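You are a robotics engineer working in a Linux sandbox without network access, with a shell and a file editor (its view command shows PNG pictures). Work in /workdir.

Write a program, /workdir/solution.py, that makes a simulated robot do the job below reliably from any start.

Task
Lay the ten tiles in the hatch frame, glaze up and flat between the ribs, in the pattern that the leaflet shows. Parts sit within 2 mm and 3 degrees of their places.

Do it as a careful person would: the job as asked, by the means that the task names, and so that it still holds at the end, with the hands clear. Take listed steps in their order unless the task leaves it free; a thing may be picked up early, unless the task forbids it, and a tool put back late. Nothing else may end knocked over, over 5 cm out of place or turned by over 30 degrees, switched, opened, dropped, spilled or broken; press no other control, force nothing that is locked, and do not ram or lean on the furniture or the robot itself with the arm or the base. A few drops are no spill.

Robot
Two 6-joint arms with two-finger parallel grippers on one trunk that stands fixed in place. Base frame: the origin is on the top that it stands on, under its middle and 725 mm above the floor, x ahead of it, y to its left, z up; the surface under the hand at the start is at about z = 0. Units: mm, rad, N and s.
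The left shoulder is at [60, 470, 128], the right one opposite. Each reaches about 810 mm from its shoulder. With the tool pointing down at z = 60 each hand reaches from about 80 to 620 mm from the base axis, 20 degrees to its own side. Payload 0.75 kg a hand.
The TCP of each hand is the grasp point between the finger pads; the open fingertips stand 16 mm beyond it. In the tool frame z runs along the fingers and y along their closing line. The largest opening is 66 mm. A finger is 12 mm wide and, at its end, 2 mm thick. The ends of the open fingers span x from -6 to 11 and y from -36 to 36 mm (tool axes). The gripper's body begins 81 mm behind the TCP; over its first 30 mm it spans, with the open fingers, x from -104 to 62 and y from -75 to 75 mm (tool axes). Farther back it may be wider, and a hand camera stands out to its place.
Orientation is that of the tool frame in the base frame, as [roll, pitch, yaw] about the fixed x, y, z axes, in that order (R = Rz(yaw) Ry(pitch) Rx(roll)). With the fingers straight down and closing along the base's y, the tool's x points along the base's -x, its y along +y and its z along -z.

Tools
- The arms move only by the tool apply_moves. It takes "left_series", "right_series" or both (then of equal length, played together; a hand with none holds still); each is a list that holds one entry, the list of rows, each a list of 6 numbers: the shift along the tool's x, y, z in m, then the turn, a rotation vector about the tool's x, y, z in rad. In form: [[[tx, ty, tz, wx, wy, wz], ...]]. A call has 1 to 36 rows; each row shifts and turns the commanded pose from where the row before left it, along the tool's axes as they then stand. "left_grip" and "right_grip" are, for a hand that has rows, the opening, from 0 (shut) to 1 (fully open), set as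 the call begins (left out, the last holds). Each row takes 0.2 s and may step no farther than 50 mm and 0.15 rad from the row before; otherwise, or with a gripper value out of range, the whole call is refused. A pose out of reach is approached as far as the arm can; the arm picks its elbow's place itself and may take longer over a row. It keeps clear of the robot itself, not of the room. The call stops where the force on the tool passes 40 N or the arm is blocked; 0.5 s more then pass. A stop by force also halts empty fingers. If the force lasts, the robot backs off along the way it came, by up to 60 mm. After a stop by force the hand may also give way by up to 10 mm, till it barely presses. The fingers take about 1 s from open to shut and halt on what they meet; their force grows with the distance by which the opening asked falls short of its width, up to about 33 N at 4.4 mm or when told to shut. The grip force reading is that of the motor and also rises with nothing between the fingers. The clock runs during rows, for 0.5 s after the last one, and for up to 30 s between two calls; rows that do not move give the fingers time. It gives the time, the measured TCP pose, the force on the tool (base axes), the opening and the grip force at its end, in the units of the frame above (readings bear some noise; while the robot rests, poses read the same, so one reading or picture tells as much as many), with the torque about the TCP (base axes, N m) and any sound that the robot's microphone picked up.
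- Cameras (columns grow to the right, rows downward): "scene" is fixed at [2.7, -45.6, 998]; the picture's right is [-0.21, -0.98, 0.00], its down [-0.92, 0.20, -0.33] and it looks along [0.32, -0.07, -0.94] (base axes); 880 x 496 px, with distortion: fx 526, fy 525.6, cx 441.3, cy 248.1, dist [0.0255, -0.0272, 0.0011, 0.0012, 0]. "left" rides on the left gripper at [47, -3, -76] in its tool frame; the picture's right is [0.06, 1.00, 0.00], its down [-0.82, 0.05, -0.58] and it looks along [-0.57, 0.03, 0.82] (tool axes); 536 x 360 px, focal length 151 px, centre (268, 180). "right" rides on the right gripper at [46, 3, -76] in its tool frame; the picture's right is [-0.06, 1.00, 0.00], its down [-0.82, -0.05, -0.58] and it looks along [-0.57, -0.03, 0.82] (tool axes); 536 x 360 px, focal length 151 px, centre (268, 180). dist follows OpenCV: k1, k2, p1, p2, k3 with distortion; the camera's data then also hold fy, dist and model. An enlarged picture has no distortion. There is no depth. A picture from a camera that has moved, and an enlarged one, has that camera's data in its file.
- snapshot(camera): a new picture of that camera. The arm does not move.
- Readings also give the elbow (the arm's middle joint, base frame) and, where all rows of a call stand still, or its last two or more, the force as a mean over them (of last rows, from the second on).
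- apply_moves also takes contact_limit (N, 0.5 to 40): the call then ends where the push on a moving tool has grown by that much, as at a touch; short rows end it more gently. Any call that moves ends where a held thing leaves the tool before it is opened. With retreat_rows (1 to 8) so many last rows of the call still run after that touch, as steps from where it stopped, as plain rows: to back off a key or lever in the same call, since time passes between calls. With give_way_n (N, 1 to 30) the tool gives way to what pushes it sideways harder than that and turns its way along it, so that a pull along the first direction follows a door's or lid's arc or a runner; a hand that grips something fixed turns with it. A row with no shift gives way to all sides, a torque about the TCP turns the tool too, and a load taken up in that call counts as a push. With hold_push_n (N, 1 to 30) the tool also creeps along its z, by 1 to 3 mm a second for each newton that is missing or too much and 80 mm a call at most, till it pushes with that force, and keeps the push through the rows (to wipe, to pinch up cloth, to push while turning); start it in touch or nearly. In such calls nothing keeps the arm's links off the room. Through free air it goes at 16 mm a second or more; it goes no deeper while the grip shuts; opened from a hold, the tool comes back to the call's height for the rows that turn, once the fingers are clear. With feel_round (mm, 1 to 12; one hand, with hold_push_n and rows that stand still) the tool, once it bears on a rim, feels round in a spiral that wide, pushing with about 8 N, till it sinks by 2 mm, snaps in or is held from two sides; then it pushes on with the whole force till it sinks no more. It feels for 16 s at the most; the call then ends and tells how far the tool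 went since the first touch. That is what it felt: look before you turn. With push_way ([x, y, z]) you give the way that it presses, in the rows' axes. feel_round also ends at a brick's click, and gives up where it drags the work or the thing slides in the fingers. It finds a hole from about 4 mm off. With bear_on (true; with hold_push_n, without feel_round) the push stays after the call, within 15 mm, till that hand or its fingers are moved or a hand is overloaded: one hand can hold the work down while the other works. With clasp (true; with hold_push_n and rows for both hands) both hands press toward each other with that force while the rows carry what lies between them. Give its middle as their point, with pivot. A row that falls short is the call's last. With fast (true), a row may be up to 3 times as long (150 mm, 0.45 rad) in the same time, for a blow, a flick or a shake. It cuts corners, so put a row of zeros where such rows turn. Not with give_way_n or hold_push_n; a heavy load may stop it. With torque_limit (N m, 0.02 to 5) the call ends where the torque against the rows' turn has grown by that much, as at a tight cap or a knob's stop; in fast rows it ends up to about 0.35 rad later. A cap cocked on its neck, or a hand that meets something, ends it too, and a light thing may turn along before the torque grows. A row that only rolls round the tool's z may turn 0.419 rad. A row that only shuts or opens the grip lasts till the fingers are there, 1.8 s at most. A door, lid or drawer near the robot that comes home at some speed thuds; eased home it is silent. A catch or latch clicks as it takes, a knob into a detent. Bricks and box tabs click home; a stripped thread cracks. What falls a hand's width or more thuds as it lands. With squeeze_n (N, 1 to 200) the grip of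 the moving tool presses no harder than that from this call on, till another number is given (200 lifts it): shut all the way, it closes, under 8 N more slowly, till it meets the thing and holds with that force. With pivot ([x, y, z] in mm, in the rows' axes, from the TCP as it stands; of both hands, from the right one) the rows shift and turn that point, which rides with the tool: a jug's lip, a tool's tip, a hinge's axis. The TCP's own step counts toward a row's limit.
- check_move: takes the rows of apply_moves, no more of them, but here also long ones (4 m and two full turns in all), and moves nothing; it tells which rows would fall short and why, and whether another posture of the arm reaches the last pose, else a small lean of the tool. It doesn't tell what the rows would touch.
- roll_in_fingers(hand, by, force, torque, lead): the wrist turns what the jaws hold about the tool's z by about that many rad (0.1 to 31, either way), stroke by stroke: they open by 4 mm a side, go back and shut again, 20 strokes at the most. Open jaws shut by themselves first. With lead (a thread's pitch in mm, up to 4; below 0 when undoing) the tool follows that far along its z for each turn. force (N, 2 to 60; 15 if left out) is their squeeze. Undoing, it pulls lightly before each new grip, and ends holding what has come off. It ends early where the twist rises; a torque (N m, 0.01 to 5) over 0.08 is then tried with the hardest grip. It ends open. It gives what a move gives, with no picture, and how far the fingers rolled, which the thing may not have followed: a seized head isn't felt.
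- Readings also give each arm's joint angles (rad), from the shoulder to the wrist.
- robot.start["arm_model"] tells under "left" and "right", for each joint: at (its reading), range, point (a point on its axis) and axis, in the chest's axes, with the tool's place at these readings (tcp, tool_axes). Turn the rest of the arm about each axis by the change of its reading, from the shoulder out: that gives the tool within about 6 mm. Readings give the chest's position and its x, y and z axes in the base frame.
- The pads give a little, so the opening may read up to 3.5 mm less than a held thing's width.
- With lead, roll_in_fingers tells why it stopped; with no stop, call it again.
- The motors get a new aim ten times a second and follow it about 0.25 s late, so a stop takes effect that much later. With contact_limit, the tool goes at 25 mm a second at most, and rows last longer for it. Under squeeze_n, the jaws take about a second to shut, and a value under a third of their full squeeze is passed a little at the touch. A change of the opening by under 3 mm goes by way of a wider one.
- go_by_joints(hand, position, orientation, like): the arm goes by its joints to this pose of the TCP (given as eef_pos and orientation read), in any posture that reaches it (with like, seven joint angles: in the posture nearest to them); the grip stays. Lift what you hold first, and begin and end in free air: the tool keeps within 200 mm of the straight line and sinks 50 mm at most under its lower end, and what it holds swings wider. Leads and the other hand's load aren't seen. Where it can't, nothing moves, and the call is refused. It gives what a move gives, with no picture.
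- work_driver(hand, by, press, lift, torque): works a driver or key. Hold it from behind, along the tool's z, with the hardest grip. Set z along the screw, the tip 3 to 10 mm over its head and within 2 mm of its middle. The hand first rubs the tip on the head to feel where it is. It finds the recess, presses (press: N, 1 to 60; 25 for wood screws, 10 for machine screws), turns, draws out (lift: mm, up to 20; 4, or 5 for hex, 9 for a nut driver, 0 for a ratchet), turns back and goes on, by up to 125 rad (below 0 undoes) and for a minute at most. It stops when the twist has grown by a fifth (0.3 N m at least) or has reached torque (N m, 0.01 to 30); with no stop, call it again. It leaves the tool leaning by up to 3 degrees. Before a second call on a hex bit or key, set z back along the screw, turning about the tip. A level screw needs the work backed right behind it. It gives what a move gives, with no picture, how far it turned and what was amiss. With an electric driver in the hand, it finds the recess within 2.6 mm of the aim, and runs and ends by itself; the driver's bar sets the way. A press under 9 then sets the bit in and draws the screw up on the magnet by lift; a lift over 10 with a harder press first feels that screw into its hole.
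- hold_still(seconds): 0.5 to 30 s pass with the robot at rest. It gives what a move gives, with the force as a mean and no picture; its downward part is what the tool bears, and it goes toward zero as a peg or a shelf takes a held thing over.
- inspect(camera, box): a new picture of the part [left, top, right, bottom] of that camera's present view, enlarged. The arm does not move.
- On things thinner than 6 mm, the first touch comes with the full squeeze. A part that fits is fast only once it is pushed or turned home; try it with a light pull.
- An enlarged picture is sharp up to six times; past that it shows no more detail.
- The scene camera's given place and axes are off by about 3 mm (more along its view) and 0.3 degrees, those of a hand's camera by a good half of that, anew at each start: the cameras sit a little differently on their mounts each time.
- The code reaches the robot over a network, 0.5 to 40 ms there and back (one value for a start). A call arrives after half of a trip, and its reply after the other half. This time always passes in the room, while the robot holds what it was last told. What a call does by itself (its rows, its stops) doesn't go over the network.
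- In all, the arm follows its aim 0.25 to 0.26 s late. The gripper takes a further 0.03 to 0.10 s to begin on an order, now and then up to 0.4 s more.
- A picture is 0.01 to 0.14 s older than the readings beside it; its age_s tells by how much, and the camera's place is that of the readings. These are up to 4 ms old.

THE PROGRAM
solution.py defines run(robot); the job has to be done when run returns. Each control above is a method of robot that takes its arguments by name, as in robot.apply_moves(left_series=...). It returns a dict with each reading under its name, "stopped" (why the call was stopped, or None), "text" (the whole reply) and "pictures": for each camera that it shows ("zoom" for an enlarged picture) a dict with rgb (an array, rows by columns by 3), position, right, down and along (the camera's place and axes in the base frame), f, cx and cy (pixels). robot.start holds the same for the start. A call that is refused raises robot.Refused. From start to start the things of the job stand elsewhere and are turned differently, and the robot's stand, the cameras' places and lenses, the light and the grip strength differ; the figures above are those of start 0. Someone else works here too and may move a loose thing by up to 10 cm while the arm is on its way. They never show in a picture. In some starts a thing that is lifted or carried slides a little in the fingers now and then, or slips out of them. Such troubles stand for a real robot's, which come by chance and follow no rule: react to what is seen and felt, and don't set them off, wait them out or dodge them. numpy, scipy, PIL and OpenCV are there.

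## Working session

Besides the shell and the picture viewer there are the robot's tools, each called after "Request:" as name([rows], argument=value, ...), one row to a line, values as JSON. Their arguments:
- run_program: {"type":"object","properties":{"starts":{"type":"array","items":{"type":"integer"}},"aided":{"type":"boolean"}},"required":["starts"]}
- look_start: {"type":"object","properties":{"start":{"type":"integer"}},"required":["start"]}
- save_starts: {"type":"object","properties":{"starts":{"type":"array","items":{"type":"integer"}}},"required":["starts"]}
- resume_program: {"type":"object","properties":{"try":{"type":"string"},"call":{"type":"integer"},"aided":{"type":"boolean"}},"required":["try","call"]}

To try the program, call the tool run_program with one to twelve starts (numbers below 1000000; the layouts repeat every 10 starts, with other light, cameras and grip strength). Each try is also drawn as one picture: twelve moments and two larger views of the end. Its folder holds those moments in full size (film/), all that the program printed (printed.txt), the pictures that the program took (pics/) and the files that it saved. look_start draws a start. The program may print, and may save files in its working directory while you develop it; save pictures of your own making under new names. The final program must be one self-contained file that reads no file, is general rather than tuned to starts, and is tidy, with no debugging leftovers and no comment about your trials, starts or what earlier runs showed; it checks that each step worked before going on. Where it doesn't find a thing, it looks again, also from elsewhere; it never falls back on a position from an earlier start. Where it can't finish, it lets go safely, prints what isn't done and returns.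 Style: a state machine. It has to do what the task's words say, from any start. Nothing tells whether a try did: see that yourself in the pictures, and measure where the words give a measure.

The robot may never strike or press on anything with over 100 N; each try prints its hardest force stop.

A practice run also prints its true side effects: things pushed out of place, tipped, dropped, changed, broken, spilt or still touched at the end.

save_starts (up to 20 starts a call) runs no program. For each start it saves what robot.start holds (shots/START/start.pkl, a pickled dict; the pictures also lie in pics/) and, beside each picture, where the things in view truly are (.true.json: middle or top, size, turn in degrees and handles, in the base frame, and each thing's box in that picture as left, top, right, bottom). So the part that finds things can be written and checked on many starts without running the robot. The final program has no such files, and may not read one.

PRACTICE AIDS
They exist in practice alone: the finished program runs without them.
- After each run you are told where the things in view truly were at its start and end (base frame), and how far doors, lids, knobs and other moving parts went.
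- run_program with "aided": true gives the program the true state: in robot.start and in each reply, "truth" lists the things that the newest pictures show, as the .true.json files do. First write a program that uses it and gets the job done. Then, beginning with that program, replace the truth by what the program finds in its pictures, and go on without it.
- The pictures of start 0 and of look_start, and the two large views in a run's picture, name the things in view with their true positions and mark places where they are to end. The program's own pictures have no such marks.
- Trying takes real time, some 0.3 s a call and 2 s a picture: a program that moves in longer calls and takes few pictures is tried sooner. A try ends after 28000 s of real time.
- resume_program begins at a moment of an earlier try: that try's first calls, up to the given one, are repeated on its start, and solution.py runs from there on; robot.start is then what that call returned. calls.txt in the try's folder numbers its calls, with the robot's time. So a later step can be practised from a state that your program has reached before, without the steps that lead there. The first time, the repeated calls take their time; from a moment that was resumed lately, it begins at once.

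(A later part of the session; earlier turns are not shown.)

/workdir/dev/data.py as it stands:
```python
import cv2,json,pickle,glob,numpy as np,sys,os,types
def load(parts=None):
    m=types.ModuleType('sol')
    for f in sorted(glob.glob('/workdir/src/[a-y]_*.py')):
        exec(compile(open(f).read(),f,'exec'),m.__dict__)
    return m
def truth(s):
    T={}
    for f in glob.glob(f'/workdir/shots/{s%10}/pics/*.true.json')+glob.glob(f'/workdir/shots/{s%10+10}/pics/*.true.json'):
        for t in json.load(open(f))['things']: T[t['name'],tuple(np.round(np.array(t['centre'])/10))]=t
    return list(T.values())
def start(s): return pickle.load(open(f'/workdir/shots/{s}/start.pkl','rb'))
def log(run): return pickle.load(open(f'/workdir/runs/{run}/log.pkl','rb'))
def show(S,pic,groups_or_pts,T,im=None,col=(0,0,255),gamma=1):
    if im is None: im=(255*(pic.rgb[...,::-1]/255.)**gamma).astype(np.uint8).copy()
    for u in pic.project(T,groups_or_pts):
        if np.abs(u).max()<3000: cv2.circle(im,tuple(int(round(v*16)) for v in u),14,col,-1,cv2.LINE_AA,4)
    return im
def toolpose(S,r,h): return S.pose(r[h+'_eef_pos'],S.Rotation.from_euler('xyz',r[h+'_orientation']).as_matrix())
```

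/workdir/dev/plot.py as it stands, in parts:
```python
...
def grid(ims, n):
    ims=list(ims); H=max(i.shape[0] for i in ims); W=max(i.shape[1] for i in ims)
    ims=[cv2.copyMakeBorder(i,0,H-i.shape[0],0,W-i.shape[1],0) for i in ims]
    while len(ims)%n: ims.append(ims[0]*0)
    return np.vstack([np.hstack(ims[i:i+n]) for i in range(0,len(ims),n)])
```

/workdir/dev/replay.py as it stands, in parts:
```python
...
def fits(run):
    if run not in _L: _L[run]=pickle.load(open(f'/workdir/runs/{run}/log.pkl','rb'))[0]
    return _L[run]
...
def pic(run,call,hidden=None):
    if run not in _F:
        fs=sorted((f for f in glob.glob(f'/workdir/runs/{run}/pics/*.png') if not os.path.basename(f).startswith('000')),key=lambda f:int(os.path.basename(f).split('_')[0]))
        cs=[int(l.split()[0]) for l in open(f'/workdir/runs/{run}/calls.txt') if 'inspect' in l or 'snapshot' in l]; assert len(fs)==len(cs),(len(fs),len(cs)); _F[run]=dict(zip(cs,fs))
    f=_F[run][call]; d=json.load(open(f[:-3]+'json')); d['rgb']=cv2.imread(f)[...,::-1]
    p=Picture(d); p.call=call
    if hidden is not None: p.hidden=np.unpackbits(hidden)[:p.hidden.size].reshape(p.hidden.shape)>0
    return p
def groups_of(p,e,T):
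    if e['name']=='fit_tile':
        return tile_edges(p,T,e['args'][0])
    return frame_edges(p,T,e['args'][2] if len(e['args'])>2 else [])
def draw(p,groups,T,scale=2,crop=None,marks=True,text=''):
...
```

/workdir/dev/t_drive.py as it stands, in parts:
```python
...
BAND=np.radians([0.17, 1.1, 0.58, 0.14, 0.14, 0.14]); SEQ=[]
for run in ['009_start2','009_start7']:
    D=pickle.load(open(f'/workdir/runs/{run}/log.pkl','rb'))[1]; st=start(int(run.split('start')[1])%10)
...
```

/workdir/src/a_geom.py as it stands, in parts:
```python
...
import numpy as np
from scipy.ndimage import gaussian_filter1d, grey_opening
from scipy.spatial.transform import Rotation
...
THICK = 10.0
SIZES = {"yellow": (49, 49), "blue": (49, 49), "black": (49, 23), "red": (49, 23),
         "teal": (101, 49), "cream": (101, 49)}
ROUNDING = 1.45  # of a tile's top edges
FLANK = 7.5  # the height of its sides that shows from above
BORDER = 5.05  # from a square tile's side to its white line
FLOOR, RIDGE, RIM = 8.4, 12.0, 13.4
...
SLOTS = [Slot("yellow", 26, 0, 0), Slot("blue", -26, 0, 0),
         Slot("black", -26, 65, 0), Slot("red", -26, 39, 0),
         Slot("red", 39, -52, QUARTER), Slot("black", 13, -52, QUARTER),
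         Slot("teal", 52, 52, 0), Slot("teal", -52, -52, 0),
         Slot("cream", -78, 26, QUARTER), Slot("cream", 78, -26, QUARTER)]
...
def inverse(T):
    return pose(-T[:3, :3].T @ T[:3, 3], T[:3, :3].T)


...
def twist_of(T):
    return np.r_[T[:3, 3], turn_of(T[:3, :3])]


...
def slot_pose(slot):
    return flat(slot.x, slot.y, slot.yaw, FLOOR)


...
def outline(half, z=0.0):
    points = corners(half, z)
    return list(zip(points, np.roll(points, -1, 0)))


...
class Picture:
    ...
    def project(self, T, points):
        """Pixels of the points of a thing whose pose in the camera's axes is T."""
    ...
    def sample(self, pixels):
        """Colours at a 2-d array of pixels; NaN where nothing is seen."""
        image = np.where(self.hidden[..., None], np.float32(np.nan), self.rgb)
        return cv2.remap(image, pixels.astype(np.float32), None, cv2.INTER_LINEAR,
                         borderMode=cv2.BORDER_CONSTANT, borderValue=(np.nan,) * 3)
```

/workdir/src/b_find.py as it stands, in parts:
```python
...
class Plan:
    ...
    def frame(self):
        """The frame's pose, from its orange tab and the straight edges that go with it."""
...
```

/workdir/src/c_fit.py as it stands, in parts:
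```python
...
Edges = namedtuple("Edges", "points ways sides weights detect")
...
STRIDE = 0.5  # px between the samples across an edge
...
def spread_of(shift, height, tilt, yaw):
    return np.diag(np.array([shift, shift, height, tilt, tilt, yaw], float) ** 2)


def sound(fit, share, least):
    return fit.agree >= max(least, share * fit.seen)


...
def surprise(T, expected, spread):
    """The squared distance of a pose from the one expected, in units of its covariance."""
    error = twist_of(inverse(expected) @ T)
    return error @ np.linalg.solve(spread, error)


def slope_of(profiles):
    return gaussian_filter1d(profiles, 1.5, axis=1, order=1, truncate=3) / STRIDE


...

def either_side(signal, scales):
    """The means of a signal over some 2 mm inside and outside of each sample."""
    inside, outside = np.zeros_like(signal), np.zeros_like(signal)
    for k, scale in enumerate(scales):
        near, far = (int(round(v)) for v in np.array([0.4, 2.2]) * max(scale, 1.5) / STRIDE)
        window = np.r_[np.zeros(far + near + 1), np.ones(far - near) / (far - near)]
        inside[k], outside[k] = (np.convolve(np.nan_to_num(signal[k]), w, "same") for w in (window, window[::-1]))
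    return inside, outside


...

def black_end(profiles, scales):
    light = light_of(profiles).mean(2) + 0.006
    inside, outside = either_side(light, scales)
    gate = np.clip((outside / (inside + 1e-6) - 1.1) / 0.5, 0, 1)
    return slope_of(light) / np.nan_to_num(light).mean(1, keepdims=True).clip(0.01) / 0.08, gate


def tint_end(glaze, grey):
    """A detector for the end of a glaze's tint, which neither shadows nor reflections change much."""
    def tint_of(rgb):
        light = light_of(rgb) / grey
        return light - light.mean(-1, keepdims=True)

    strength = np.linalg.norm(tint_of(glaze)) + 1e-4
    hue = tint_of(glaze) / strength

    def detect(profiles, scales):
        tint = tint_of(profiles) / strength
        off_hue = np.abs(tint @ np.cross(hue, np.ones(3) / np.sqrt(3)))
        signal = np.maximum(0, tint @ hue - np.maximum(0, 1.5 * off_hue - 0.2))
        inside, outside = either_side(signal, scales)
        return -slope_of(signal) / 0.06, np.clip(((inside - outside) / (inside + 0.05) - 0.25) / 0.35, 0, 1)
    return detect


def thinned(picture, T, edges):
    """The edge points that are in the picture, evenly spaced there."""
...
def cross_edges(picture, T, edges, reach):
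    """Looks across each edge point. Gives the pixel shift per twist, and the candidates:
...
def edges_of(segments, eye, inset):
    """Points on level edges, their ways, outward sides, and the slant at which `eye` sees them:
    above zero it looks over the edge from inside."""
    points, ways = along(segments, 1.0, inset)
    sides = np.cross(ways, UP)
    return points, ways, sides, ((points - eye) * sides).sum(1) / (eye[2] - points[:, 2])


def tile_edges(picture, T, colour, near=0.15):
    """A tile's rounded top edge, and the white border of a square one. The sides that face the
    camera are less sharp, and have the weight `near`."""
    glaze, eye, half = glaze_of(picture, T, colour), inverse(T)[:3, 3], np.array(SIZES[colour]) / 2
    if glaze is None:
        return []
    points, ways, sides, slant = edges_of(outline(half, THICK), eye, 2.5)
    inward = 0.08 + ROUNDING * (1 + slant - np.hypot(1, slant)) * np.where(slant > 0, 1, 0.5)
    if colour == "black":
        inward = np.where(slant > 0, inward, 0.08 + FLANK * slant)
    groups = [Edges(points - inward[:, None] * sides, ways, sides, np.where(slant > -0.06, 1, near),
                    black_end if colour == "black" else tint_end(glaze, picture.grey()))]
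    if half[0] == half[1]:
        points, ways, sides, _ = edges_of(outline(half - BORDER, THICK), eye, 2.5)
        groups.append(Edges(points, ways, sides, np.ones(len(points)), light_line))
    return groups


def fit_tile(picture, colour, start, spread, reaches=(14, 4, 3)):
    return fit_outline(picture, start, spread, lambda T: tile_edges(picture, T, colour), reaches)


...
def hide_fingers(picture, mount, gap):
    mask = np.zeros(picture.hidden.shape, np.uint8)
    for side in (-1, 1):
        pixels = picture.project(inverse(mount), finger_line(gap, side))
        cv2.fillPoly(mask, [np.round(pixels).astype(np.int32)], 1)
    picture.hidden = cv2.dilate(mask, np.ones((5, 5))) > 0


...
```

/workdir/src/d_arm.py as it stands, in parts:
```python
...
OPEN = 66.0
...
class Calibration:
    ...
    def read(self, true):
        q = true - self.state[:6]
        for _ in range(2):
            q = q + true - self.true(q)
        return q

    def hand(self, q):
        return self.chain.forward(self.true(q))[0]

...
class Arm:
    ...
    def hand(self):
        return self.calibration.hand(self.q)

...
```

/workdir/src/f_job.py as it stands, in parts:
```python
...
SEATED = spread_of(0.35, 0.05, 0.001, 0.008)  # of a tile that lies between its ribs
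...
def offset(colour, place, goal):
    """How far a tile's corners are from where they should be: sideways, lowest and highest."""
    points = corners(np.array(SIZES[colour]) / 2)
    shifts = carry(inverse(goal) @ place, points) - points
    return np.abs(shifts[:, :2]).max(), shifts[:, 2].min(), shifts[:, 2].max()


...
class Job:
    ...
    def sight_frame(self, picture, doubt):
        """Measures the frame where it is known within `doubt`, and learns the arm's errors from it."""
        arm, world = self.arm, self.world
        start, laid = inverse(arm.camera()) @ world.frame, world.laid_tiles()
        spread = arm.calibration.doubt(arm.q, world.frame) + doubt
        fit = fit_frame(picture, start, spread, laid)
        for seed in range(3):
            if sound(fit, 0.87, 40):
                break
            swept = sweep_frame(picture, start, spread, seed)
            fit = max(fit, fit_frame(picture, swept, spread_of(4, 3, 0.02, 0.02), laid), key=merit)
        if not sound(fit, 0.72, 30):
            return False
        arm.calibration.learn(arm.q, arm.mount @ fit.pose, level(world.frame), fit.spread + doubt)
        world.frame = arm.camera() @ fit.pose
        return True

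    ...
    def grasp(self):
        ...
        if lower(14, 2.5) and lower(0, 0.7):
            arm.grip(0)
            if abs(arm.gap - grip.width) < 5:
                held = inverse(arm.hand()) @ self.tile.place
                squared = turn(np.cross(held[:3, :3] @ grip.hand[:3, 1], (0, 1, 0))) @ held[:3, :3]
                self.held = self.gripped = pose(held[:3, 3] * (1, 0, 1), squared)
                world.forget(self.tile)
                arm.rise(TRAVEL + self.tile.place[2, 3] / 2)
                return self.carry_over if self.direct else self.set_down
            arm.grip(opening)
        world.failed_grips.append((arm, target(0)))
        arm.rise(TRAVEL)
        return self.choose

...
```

View /workdir/v/a.png

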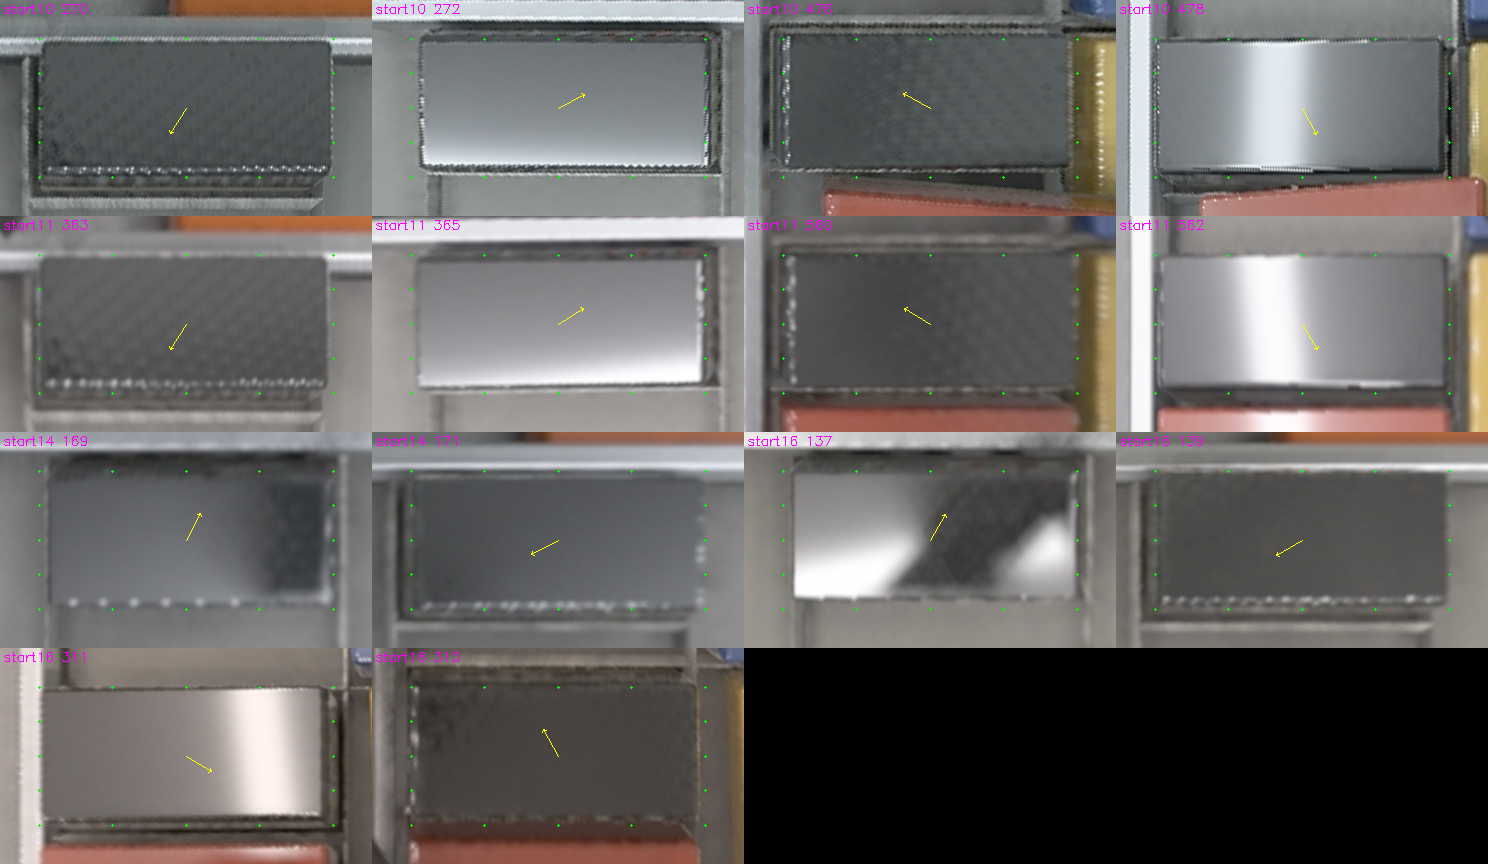

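```bash
cd /workdir/dev; cat > t.py <<'E'
from replay import *
import data
def face_end(profiles, scales):
    change = np.sqrt((slope_of(np.log(profiles + 25)) ** 2).mean(2))
    inside = np.zeros_like(change)
    for k, scale in enumerate(scales):
        near, far = 6, 6 + int(2.0 * max(scale, 1.5) / STRIDE)
        inside[k] = np.convolve(np.nan_to_num(change[k], nan=1), np.r_[np.zeros(far + near + 1), np.ones(far - near) / (far - near)], "same")
    return change / 0.02, np.clip((change / (inside + 0.004) - 1.8) / 1.5, 0, 1)
RUNS=['009_start2','009_start7','010_start10','010_start11','010_start14','010_start16']
def stats(cases,det):
    R=[]
    for p,T in cases:
        eye=inverse(T)[:3,3]; points,ways,sides,slant=edges_of(outline((24.5,11.5),THICK),eye,2.5)
        g=thinned(p,T,Edges(points-sides,ways,sides,np.ones(len(points)),det))
        if not len(g.points): continue
        J,i,off,stn,seen=cross_edges(p,T,g,7); sl=((g.points-eye)*g.sides).sum(1)/(eye[2]-g.points[:,2]); sc=np.abs((J[:,:3]*g.sides).sum(1))
        for k in np.nonzero(seen)[0]:
            m=i==k; b=np.argmax(stn[m]) if m.any() else None
            R.append((sl[k],1-off[m][b]/sc[k] if m.any() else np.nan,stn[m][b] if m.any() else 0,m.sum()))
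    v=np.array(R); np.set_printoptions(precision=2)
    for lo,hi in zip([-2,-.6,-.4,-.2,0,.2,.4,.6,.9],[-.6,-.4,-.2,0,.2,.4,.6,.9,3]):
        m=(v[:,0]>=lo)&(v[:,0]<hi)
        if m.sum()>10: print('  slant %.1f..%.1f n=%d found %.2f inward(mm) %s strength %.2f cands %.1f'%(lo,hi,m.sum(),np.isfinite(v[m,1]).mean(),np.nanpercentile(v[m,1],[10,25,50,75,90]),np.median(v[m,2]),v[m,3].mean()))
chk=[];tab=[];hand=[]
for run in RUNS:
    T=None; last=None
    for e in fits(run):
        if e['name']!='fit_tile' or e['args'][0]!='black': continue
        if e['state']=='check' and run[:3]=='010' and not(run[-2:]=='14' and e['slot']==5) and e['call'] not in(355,357):
            f=[f for f in fits(run) if f['name']=='fit_frame' and f['call']==e['call']][-1]
            chk.append((pic(run,e['call'],e['hidden']),f['fit'][0]@slot_pose(SLOTS[e['slot']])))
        if e['state']=='grasp': tab.append((pic(run,e['call'],e['hidden']),e['fit'][0])); T=None; n=0
        if e['state'] in('carry_over','set_down','lay') and e['call']!=last:
            T=e['args'][1] if T is None else T; last=e['call']; n+=1
            if n<4: hand.append((pic(run,e['call'],e['hidden']),T))
for name,c in(('check',chk),('table',tab),('hand',hand)):
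    print(name,len(c)); stats(c,face_end); print(' old'); stats(c,black_end)
E
python3 t.py
```

```text
check 66
  slant -0.4..-0.2 n=1017 found 1.00 inward(mm) [-1.26 -0.16  0.79  1.28  1.92] strength 0.90 cands 2.1
  slant -0.2..0.0 n=722 found 1.00 inward(mm) [-1.42 -0.57  0.72  1.29  1.83] strength 0.91 cands 2.3
  slant 0.2..0.4 n=576 found 1.00 inward(mm) [-0.39 -0.24  0.55  1.32  1.85] strength 0.94 cands 2.2
  slant 0.4..0.6 n=929 found 0.98 inward(mm) [-0.06  0.34  0.73  1.2   1.84] strength 0.89 cands 1.8
  slant 0.6..0.9 n=200 found 0.99 inward(mm) [-0.31  0.21  0.43  1.18  1.61] strength 0.87 cands 1.4
 old
  slant -0.4..-0.2 n=1017 found 0.43 inward(mm) [-1.71 -1.47  1.15  1.82  2.08] strength 0.00 cands 0.6
  slant -0.2..0.0 n=722 found 0.68 inward(mm) [-1.63 -1.36 -0.88  1.16  1.79] strength 0.53 cands 0.8
  slant 0.2..0.4 n=576 found 0.47 inward(mm) [-1.03 -0.57 -0.52 -0.4   1.18] strength 0.00 cands 0.7
  slant 0.4..0.6 n=929 found 0.52 inward(mm) [-0.74  0.23  0.51  0.98  1.45] strength 0.33 cands 0.7
  slant 0.6..0.9 n=200 found 0.67 inward(mm) [-1.07  0.12  0.59  1.13  1.48] strength 0.50 cands 0.7
table 79
  slant -0.6..-0.4 n=121 found 0.74 inward(mm) [0.3  0.87 1.11 1.52 1.89] strength 0.87 cands 1.4
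  slant -0.4..-0.2 n=1075 found 0.96 inward(mm) [-0.36  0.54  1.42  1.7   1.87] strength 0.90 cands 1.8
  slant -0.2..0.0 n=30 found 1.00 inward(mm) [-0.79 -0.74  0.33  0.84  2.26] strength 0.87 cands 2.0
  slant 0.0..0.2 n=827 found 0.99 inward(mm) [0.05 0.19 0.39 1.07 1.9 ] strength 0.89 cands 1.7
  slant 0.2..0.4 n=666 found 0.99 inward(mm) [0.04 0.19 0.3  0.48 0.81] strength 0.91 cands 1.6
  slant 0.4..0.6 n=447 found 1.00 inward(mm) [0.36 0.43 0.65 0.84 0.99] strength 0.89 cands 1.3
  slant 0.6..0.9 n=587 found 0.95 inward(mm) [0.46 0.58 0.83 1.01 1.35] strength 0.91 cands 1.2
 old
  slant -0.6..-0.4 n=121 found 0.75 inward(mm) [-0.79  0.6   0.89  1.36  1.49] strength 0.66 cands 1.0
  slant -0.4..-0.2 n=1075 found 0.91 inward(mm) [-0.78  0.17  1.25  1.57  1.73] strength 0.81 cands 1.4
  slant -0.2..0.0 n=30 found 1.00 inward(mm) [-0.92 -0.84 -0.77  0.28  0.82] strength 0.80 cands 2.2
  slant 0.0..0.2 n=827 found 0.95 inward(mm) [-0.1   0.04  0.24  0.41  1.51] strength 0.82 cands 1.5
  slant 0.2..0.4 n=666 found 0.91 inward(mm) [-0.11  0.04  0.16  0.36  0.46] strength 0.84 cands 1.2
  slant 0.4..0.6 n=447 found 0.92 inward(mm) [0.18 0.27 0.52 0.65 0.75] strength 0.79 cands 1.1
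  slant 0.6..0.9 n=587 found 0.94 inward(mm) [0.2  0.37 0.68 0.8  0.88] strength 0.82 cands 1.3
hand 34
  slant -0.6..-0.4 n=60 found 0.90 inward(mm) [-0.2  -0.04  0.89  0.96  1.04] strength 0.87 cands 1.8
  slant -0.4..-0.2 n=466 found 0.92 inward(mm) [-0.21  0.14  1.19  1.52  1.85] strength 0.90 cands 1.6
  slant 0.0..0.2 n=214 found 0.93 inward(mm) [0.22 0.35 0.57 1.46 2.08] strength 0.92 cands 1.3
  slant 0.6..0.9 n=441 found 1.00 inward(mm) [0.2  0.59 0.77 0.95 1.26] strength 0.92 cands 1.3
 old
  slant -0.6..-0.4 n=60 found 0.95 inward(mm) [-0.73  0.59  0.85  0.89  0.96] strength 0.72 cands 1.6
  slant -0.4..-0.2 n=466 found 0.94 inward(mm) [-0.68 -0.03  1.04  1.29  1.61] strength 0.80 cands 1.6
  slant 0.0..0.2 n=214 found 0.90 inward(mm) [-0.12  0.09  0.31  1.16  2.21] strength 0.88 cands 1.3
  slant 0.6..0.9 n=441 found 0.95 inward(mm) [0.16 0.42 0.61 0.81 1.  ] strength 0.86 cands 1.1
```

```bash
cd /workdir; cp -r src /workdir/dev/src_010; python3 - <<'E'
import re
s=open('src/c_fit.py').read()
a=s.index('def black_end'); b=s.index('def tint_end')
s=s[:a]+'''def face_end(profiles, scales):
    """The end of a smooth face, be it darker or, where it mirrors a lamp, lighter than what follows."""
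    change = np.sqrt((slope_of(np.log(profiles + 25)) ** 2).mean(2))
    inside = either_side(change, scales, 1.2, 3.2)[0]
    return change / 0.02, np.clip((change / (inside + 0.004) - 1.8) / 1.5, 0, 1)


'''+s[b:]
s=s.replace('''def either_side(signal, scales):
    """The means of a signal over some 2 mm inside and outside of each sample."""''','''def either_side(signal, scales, *span):
    """The means of a signal over a span in mm, inside and outside of each sample."""''')
s=s.replace("np.array([0.4, 2.2]) * max(scale, 1.5)","np.array(span) * max(scale, 1.5)")
s=s.replace("inside, outside = either_side(signal, scales)","inside, outside = either_side(signal, scales, 0.4, 2.2)")
s=s.replace('''        inward = np.where(slant > 0, inward, 0.08 + FLANK * slant)
''','''        inside, outside = picture.sample(picture.project(T, [points - 3 * sides, points + 2 * sides])).mean(2)
        inward = np.where((slant < -0.06) | (inside > outside), 0.9 * ROUNDING, inward + 0.1)
''').replace('black_end if colour','face_end if colour')
open('src/c_fit.py','w').write(s)
s=open('src/a_geom.py').read()
s=s.replace("FLANK = 7.5  # the height of its sides that shows from above\n","")
open('src/a_geom.py','w').write(s)
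E
cd dev; cat > t_check.py <<'E'
from replay import *
import re
def checks(run):
    L=open(f'/workdir/runs/{run}/log.txt').read().split('\n'); out=[]
    for l in L:
        m=re.match(r' *(\d+) +\d+ +TRUE (\w+) tilt (\d+) z \[(-?\d+).0, (\d+)',l)
        if m: out.append((int(m[1]),m[2],int(m[3]),int(m[5])))
    F=fits(run); res=[]
    for call,col,tilt,z in out:
        cs=sorted({e['call'] for e in F if e['state']=='check' and call-8<e['call']<=call})[-2:]
        res.append((call,col,tilt,z,[[e for e in F if e['call']==c and e['name']=='fit_frame'] for c in cs]))
    return res
if __name__=='__main__':
  cols=sys.argv[1].split(',') if sys.argv[1]!='all' else SIZES; R=[]
  for run in sys.argv[2:]:
    for call,col,tilt,z,views in checks(run):
        if col not in cols: continue
        slot=SLOTS[views[0][0]['slot']]; goal=slot_pose(slot); place,spread=goal,spread_of(2,2,.1,.04); txt=''
        for v in views:
            f=v[-1]; p=pic(run,f['call']); hide_fingers(p,f['mount'],OPEN); frame=f['fit'][0]
            fit=fit_tile(p,col,frame@place,spread+spread_of(.15,.15,.002,.002)); txt+=' F%3d/%3d T%3d/%3d'%(f['fit'][3],f['fit'][2],fit.agree,fit.seen)
            if sound(fit,.6,10): place,spread=inverse(frame)@fit.pose,fit.spread
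        print(run[-2:],call,'%6s'%col,'ok  ' if (tilt,z)==(0,18) else 'R%d/%d'%(tilt,z),txt,'s %3.0f'%surprise(place,goal,spread+SEATED),twist_of(inverse(goal)@place)*DEG,np.sqrt(np.diag(spread))*DEG,'off %.1f %.1f %.1f'%offset(col,place,goal))
E
python3 t_check.py black 010_start10 010_start11 010_start14 010_start16
```

```text
10 263  black ok    F172/176 T 34/ 34 F 48/ 54 T 26/ 27 s   6 [ 0.3 -0.1  0.   1.1 -1.3 -0.3] [0.1 0.2 0.2 1.4 0.7 0.3] off 0.4 -0.8 0.8
10 272  black ok    F170/180 T 35/ 35 F 49/ 54 T 26/ 27 s   9 [ 0.2  0.7 -0.1  0.2 -1.4 -0.1] [0.1 0.2 0.2 1.3 0.6 0.3] off 0.7 -0.7 0.5
10 281  black ok    F167/180 T 34/ 34 F 52/ 55 T 26/ 27 s   7 [-0.4  0.6 -0.1  0.5 -1.1 -0. ] [0.1 0.2 0.2 1.3 0.6 0.3] off 0.6 -0.7 0.4
10 291  black ok    F167/173 T 34/ 34 F 48/ 54 T 26/ 27 s   6 [-0.4  0.6 -0.1  0.2 -1.   0. ] [0.1 0.2 0.2 1.3 0.6 0.3] off 0.6 -0.6 0.3
10 301  black ok    F172/178 T 34/ 34 F 54/ 56 T 25/ 27 s  18 [-1.   0.6  0.1  0.1 -2.1  0. ] [0.1 0.2 0.2 1.3 0.7 0.3] off 1.0 -0.8 1.0
10 451  black ok    F 70/ 84 T 26/ 26 F182/192 T 32/ 35 s   8 [ 0.7 -0.3  0.2 -3.2 -0.9 -0.5] [0.1 0.2 0.2 1.8 0.6 0.3] off 0.8 -0.9 1.2
10 460  black ok    F 70/ 85 T 25/ 26 F193/207 T 35/ 37 s  12 [ 0.5  0.7  0.3 -1.7 -0.8  0.3] [0.1 0.2 0.2 1.6 0.6 0.3] off 0.8 -0.4 1.0
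10 469  black ok    F 70/ 85 T 25/ 26 F182/196 T 35/ 37 s  13 [ 0.5  0.6  0.4 -2.1 -0.9  0.3] [0.1 0.2 0.2 1.6 0.6 0.3] off 0.7 -0.4 1.2
10 478  black ok    F 68/ 83 T 26/ 26 F196/212 T 34/ 36 s  22 [-0.2  0.4  0.6 -3.  -1.4 -0.4] [0.1 0.2 0.2 1.7 0.6 0.3] off 0.6 -0.6 1.8
11 357  black R9/21  F189/195 T 36/ 37 F 42/ 44 T 29/ 30 s  84 [ 0.3  1.5  1.5  5.7 -0.4  0.4] [0.1 0.2 0.2 1.1 0.6 0.3] off 1.8 0.2 2.8
11 365  black ok    F195/198 T 35/ 35 F 42/ 43 T 29/ 30 s   7 [-0.4  0.1  0.3 -1.8  0.5  0.6] [0.1 0.2 0.2 1.2 0.6 0.3] off 0.6 -0.3 0.8
11 376  black ok    F186/193 T 36/ 36 F 41/ 41 T 26/ 30 s  27 [-0.6 -0.3  0.2 -2.  -2.6 -0.9] [0.1 0.2 0.2 1.2 0.6 0.3] off 0.8 -1.3 1.8
11 386  black ok    F190/195 T 35/ 36 F 43/ 43 T 28/ 29 s   7 [-0.   0.2 -0.2 -2.1  0.1  0.1] [0.1 0.2 0.2 1.2 0.6 0.3] off 0.2 -0.7 0.2
11 397  black ok    F189/194 T 36/ 36 F 41/ 42 T 23/ 28 s  28 [-0.4 -0.5  0.4 -1.2 -2.8 -0.9] [0.2 0.2 0.2 1.3 0.6 0.3] off 0.9 -1.1 1.8
11 525  black ok    F 75/ 80 T 25/ 27 F202/206 T 32/ 40 s 256 [-0.  -2.   2.9  0.7  1.9 -0.7] [0.1 0.2 0.2 1.5 0.5 0.3] off 2.3 1.9 3.8
11 534  black ok    F 75/ 84 T 24/ 27 F200/202 T 39/ 40 s 148 [ 0.   0.2  2.3  3.   1.3 -0.1] [0.1 0.2 0.2 1.5 0.6 0.3] off 0.2 1.1 3.4
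11 544  black ok    F 76/ 84 T 24/ 27 F207/210 T 39/ 40 s  68 [0.1 0.8 1.5 5.  0.4 0.2] [0.1 0.2 0.2 1.6 0.6 0.3] off 0.9 0.4 2.7
11 553  black ok    F 77/ 85 T 25/ 27 F203/205 T 26/ 41 s 310 [-1.4 -1.7  4.3  2.   0.5  0. ] [0.3 0.2 0.2 1.6 0.6 0.3] off 1.7 3.7 4.9
11 563  black ok    F 75/ 83 T 26/ 27 F205/207 T 35/ 40 s  63 [0.3 0.4 1.5 0.7 0.1 0.3] [0.1 0.2 0.2 1.7 0.6 0.3] off 0.6 1.3 1.7
14 162  black ok    F 57/ 72 T 29/ 37 F183/186 T 15/ 25 s   7 [ 0.8  0.2  1.4 -0.3  1.1 -0.3] [0.4 0.5 1.  2.3 2.2 1. ] off 0.9 0.9 2.0
14 171  black ok    F 69/ 73 T 25/ 36 F188/194 T 22/ 25 s  18 [ 0.5 -0.4 -0.4  0.3  3.2 -0.9] [0.2 0.2 0.2 1.8 1.  0.4] off 0.7 -1.8 1.0
14 180  black ok    F 70/ 73 T 25/ 31 F188/195 T 20/ 26 s  12 [ 0.8  0.7  0.6 -0.   0.3 -0.2] [0.2 0.2 0.3 1.7 1.  0.4] off 0.8 0.4 0.7
14 189  black ok    F 67/ 69 T 25/ 37 F190/197 T 16/ 26 s  35 [ 1.2  0.4  1.5  0.1  0.4 -0.1] [0.2 0.2 0.3 2.1 1.1 0.4] off 1.2 1.3 1.7
14 199  black ok    F 71/ 75 T 25/ 35 F186/192 T 21/ 25 s  21 [ 0.1 -0.5 -0.   0.1  4.  -0.5] [0.2 0.3 0.3 2.  1.  0.4] off 0.7 -1.7 1.7
14 387  black R13/29  F172/182 T 23/ 27 F 51/ 56 T 21/ 36 s  36 [-0.4  1.1  0.9 -0.9 -3.8  1.3] [1.  0.6 1.4 2.9 4.  1.4] off 1.7 -0.9 2.7
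14 396  black R14/30  F154/176 T 23/ 28 F 50/ 55 T 22/ 36 s 640 [  3.   -0.7   4.1  -1.  -11.6  -1.5] [0.3 0.2 0.3 1.8 0.8 0.4] off 3.8 -1.0 9.1
14 406  black R16/31  F151/174 T 22/ 28 F 52/ 57 T 19/ 34 s  77 [ 1.6  0.3 -0.5 -1.7 -6.2  1.3] [1.1 0.7 1.5 2.9 3.8 1.4] off 2.0 -3.5 2.4
14 416  black R21/36  F150/174 T 20/ 28 F 53/ 56 T 11/ 35 s  42 [ 1.9 -0.  -1.  -0.4 -1.2 -0.1] [1.  0.7 1.7 3.4 4.2 1.4] off 1.9 -1.6 -0.4
14 426  black ok    F154/176 T 16/ 27 F 45/ 54 T 21/ 35 s  48 [-2.4  0.1 -0.  -0.4 -1.8  0.7] [0.5 1.  1.7 4.8 2.7 1.3] off 2.6 -0.9 0.8
16 129  black ok    F 60/ 69 T 25/ 38 F184/193 T 25/ 27 s  12 [-0.5 -0.2  0.1 -0.5  2.1 -0.3] [0.1 0.2 0.2 1.5 0.7 0.4] off 0.5 -0.8 1.1
16 139  black ok    F 68/ 73 T 24/ 38 F185/195 T 27/ 27 s   9 [ 0.5  0.6 -0.  -1.3  0.8  0.4] [0.1 0.2 0.2 1.4 0.7 0.3] off 0.8 -0.6 0.6
16 148  black ok    F 71/ 73 T 28/ 38 F183/196 T 26/ 27 s  18 [ 0.   0.8  0.3 -0.1  1.9 -0.1] [0.1 0.2 0.2 1.5 0.6 0.3] off 0.8 -0.5 1.2
16 158  black ok    F 73/ 76 T 24/ 37 F181/191 T 26/ 28 s  19 [ 0.1  0.7  0.5 -0.3  1.8  0.2] [0.1 0.2 0.2 1.7 0.7 0.3] off 0.8 -0.3 1.3
16 168  black ok    F 68/ 73 T 26/ 37 F187/190 T 27/ 27 s  13 [-0.4 -0.3  0.1 -0.7  2.  -0.6] [0.1 0.2 0.2 1.4 0.7 0.4] off 0.6 -0.9 1.1
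16 280  black ok    F156/194 T 26/ 27 F 37/ 42 T 31/ 37 s  55 [ 0.1 -0.1  1.4 -0.9  0.2  1.2] [0.1 0.2 0.2 1.8 0.6 0.3] off 0.6 1.1 1.7
16 288  black ok    F167/199 T 27/ 27 F 33/ 40 T 31/ 37 s  13 [-0.2  0.9  0.6  1.5 -0.   0.9] [0.1 0.2 0.2 1.5 0.7 0.3] off 1.2 0.2 0.9
16 296  black ok    F151/184 T 28/ 28 F 29/ 35 T 29/ 38 s  16 [-0.7  1.   0.2  0.9 -1.2  0.6] [0.1 0.2 0.2 1.4 0.6 0.3] off 1.3 -0.5 0.9
16 304  black ok    F175/203 T 27/ 27 F 32/ 38 T 29/ 39 s  11 [-0.5 -0.2  0.3  0.4 -1.   0.8] [0.1 0.2 0.2 1.4 0.6 0.3] off 0.7 -0.2 0.9
16 314  black ok    F156/188 T 28/ 28 F 33/ 38 T 30/ 37 s  19 [-0.4  0.4  0.7  0.2  0.1  1.3] [0.1 0.2 0.2 1.6 0.6 0.3] off 1.0 0.6 0.8
```

```bash
cd /workdir/dev; cat > t.py <<'E'
from t_check import *
ims=[]
for run,calls in [('010_start11',[534,553]),('010_start14',[171,189]),('010_start16',[280,148])]:
  for call,col,tilt,z,views in checks(run):
    if call not in calls: continue
    slot=SLOTS[views[0][0]['slot']]; goal=slot_pose(slot); place,spread=goal,spread_of(2,2,.1,.04)
    for v in views:
        f=v[-1]; p=pic(run,f['call']); hide_fingers(p,f['mount'],OPEN); frame=f['fit'][0]
        fit=fit_tile(p,col,frame@place,spread+spread_of(.15,.15,.002,.002))
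        if sound(fit,.6,10): place,spread=inverse(frame)@fit.pose,fit.spread
        p.rgb=255*(p.rgb/255)**1.0
        ims.append(draw(p,tile_edges(p,fit.pose,col),fit.pose,3,(400,400),True,f"{run[-7:]} {f['call']} {fit.agree:.0f}/{fit.seen:.0f}"))
cv2.imwrite('../v/a.png',(255*(grid(ims,4)/255)**.7).astype(np.uint8))
E
python3 t.py
```

```text
(no output)
```

View /workdir/v/a.png

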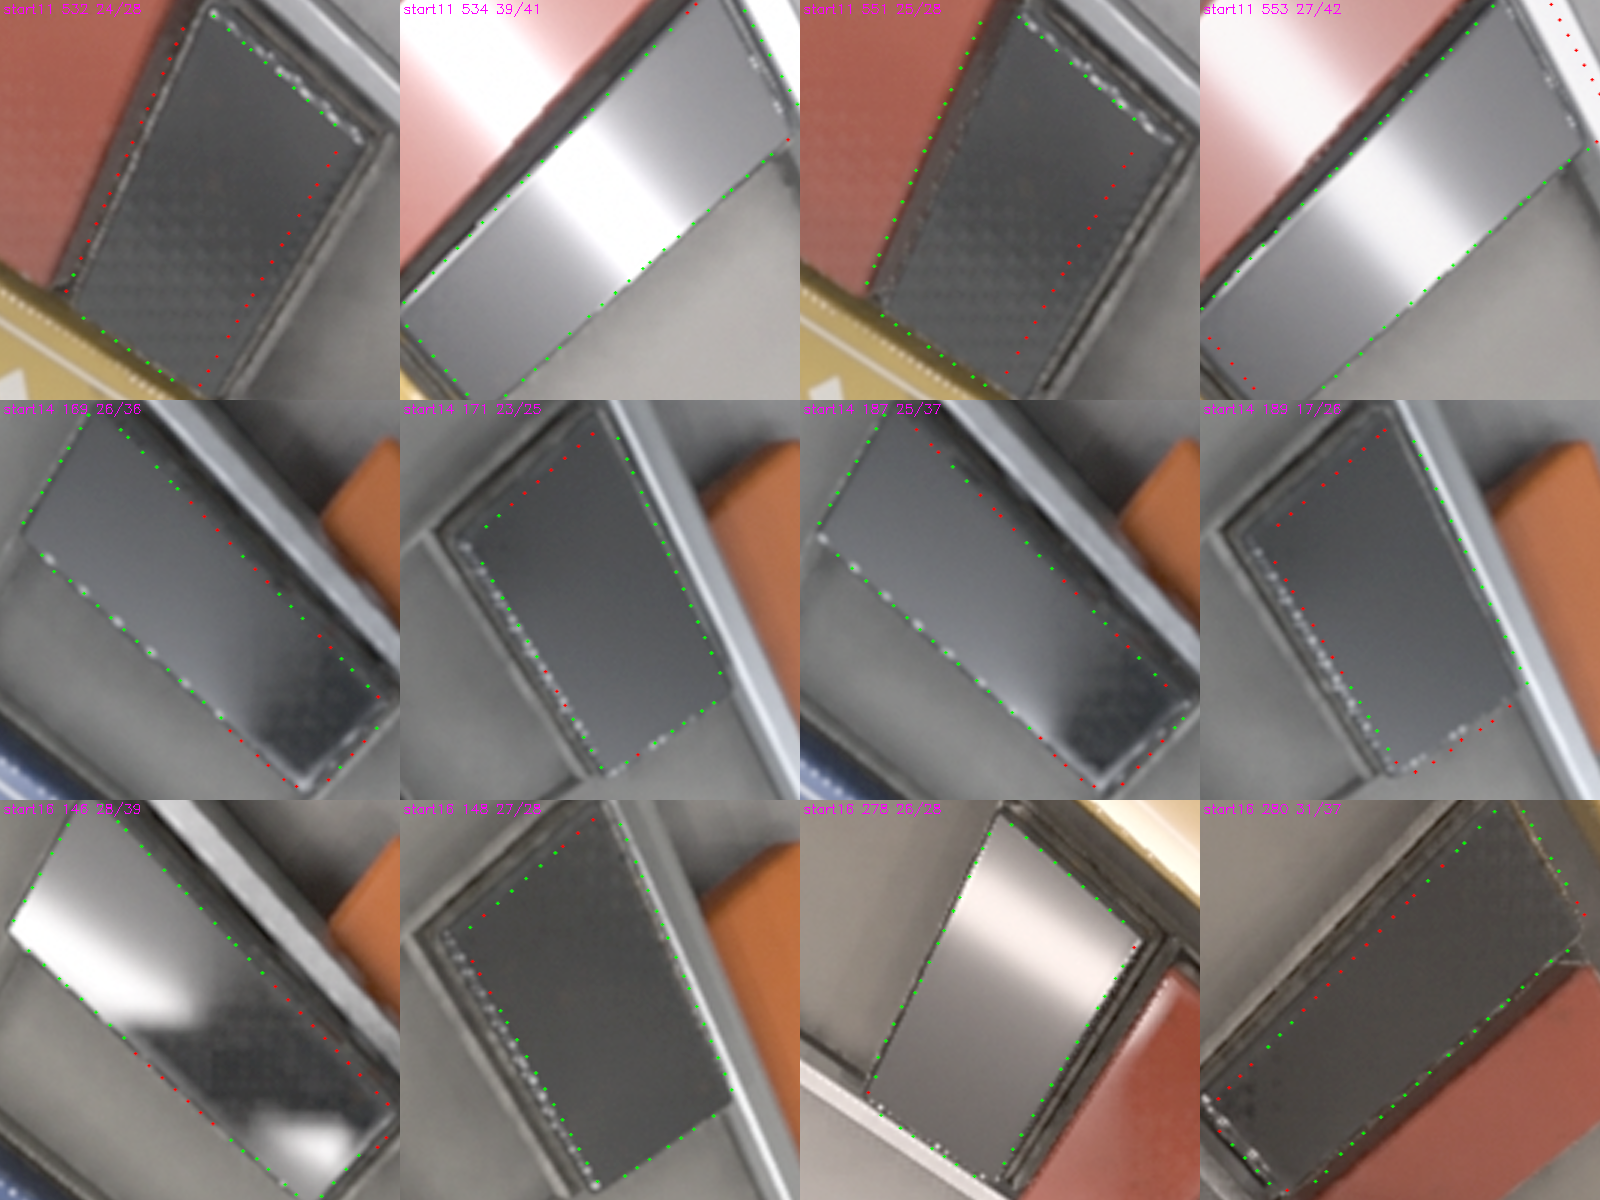

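```bash
cd /workdir; python3 - <<'E'
s=open('src/c_fit.py').read()
a=s.index('def face_end'); b=s.index('def tint_end')
s=s[:a]+'''def face_end(profiles, _):
    """The end of a smooth face, be it darker or, where it mirrors a lamp, lighter than what follows."""
    change = np.sqrt((slope_of(np.log(profiles + 25)) ** 2).mean(2))
    known = np.nan_to_num(change, nan=1)
    grain = K1 * np.percentile(known[:, :known.shape[1] // 2], 30) + K2
    before = np.roll(maximum_filter1d(known, 17, axis=1), K3, axis=1)
    return change / grain, np.clip(2 - before / grain, 0, 1)


K1,K2,K3,K4=3,.006,14,.6
'''+s[b:]
s=s.replace('''def either_side(signal, scales, *span):
    """The means of a signal over a span in mm, inside and outside of each sample."""''','''def either_side(signal, scales):
    """The means of a signal over some 2 mm inside and outside of each sample."""''')
s=s.replace("np.array(span) * max(scale, 1.5)","np.array([0.4, 2.2]) * max(scale, 1.5)")
s=s.replace("either_side(signal, scales, 0.4, 2.2)","either_side(signal, scales)")
s=s.replace("0.9 * ROUNDING, inward + 0.1)\n","0.9 * ROUNDING, inward + 0.1)\n        near *= K4/.15\n")
open('src/c_fit.py','w').write(s)
s=open('src/a_geom.py').read()
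s=s.replace("gaussian_filter1d, grey_opening","gaussian_filter1d, grey_opening, maximum_filter1d")
open('src/a_geom.py','w').write(s)
E
cd dev; cat > t.py <<'E'
from t_check import *
C=[]
for run in ['010_start10','010_start11','010_start14','010_start16']:
    for call,col,tilt,z,views in checks(run):
        if col!='black' or call==426: continue
        V=[]
        for v in views:
            f=v[-1]; p=pic(run,f['call']); hide_fingers(p,f['mount'],OPEN); V.append((p,f['fit'][0]))
        C.append((run,call,(tilt,z)==(0,18),slot_pose(SLOTS[views[0][0]['slot']]),V))
for K in [(3,.006,14,.6),(3,.006,14,.3),(3,.006,14,1),(3,.003,14,.6),(3,.01,14,.6),(2,.006,14,.6),(4,.006,14,.6),(3,.006,13,.6),(3,.006,16,.6),(3,.015,14,.6)]:
    S.K1,S.K2,S.K3,S.K4=K; R=[]
    for run,call,ok,goal,V in C:
        place,spread=goal,spread_of(2,2,.1,.04); sh=[]
        for p,frame in V:
            fit=fit_tile(p,'black',frame@place,spread+spread_of(.15,.15,.002,.002)); sh.append(fit.agree/fit.seen)
            if sound(fit,.5,10): place,spread=inverse(frame)@fit.pose,fit.spread
        R.append((ok,surprise(place,goal,spread+spread_of(.4,.3,.008,.01)),min(sh),*offset('black',place,goal)))
    R=np.array(R); ok=R[:,0]>0
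    print(K,'seated s',np.percentile(R[ok,1],[50,75,90,100]),'share',np.percentile(100*R[ok,2],[0,10,50]),'z',np.mean(R[ok,4:]).round(1),'high',np.percentile(R[ok,5],[50,90,100]),'| other s',R[~ok,1],100*R[~ok,2])
E
python3 t.py
```

```text
(3, 0.006, 14, 0.6) seated s [ 9.6 16.7 33.7 44.2] share [46.2 56.3 65.9] z -0.2 high [0.7 1.7 1.8] | other s [ 41.3 963.  265.7  39.2  88.5] [69.5 58.7 54.5 46.6 48.2]
(3, 0.006, 14, 0.3) seated s [ 9.6 14.  29.6 39.5] share [48.5 57.4 68.6] z -0.2 high [0.7 1.7 2. ] | other s [ 37.7 154.9  17.8  26.8  78.3] [76.  28.5 49.5 31.1 46.3]
(3, 0.006, 14, 1) seated s [ 9.1 18.3 23.6 54.5] share [52.5 58.5 65.4] z -0.1 high [0.7 1.8 2.2] | other s [  45.2 1003.3   46.6   44.7    7.8] [66.  53.4 41.8 43.4 34.6]
(3, 0.003, 14, 0.6) seated s [ 8.6 16.3 25.3 42.9] share [45.6 49.2 55.2] z -0.3 high [0.6 1.3 2.9] | other s [ 36.2 939.5  40.1  30.4  87.8] [69.2 50.2 42.4 28.6 49.7]
(3, 0.01, 14, 0.6) seated s [ 8.9 16.1 38.3 43.7] share [48.9 60.9 70.6] z -0.1 high [0.8 1.6 1.9] | other s [ 42.8 968.2 250.3  27.4  88.1] [60.7 60.7 50.2 33.5 49.2]
(2, 0.006, 14, 0.6) seated s [ 7.9 16.2 18.1 42.9] share [44.6 47.9 56.3] z -0.3 high [0.4 1.2 2.2] | other s [ 37.8 141.8  17.6   0.    7. ] [69.2 37.3 28.5 29.1 27.9]
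(4, 0.006, 14, 0.6) seated s [ 8.6 15.6 38.6 44.5] share [48.9 60.5 70.3] z -0.2 high [0.8 1.7 2. ] | other s [ 42.1 969.3 354.1 249.7  87.7] [67.1 64.8 58.5 52.9 49.2]
(3, 0.006, 13, 0.6) seated s [10.  16.6 25.  36.3] share [49.8 54.7 62.3] z -0.3 high [0.5 1.5 2.2] | other s [31.4 59.5 22.7 29.8 88.2] [59.4 30.7 48.  29.5 46.2]
(3, 0.006, 16, 0.6) seated s [ 9.5 15.7 19.7 38.9] share [54.5 58.8 72.8] z 0.1 high [0.8 1.7 1.7] | other s [ 36.6 977.2 351.5 283.7  88.8] [69.2 72.9 54.5 50.2 43.7]
(3, 0.015, 14, 0.6) seated s [ 9.9 15.4 20.9 48.6] share [61.4 65.1 75.3] z -0.0 high [0.8 1.6 2.1] | other s [ 39.5 971.5 317.7 270.6 100.2] [71.6 72.1 59.  56.5 33. ]
```

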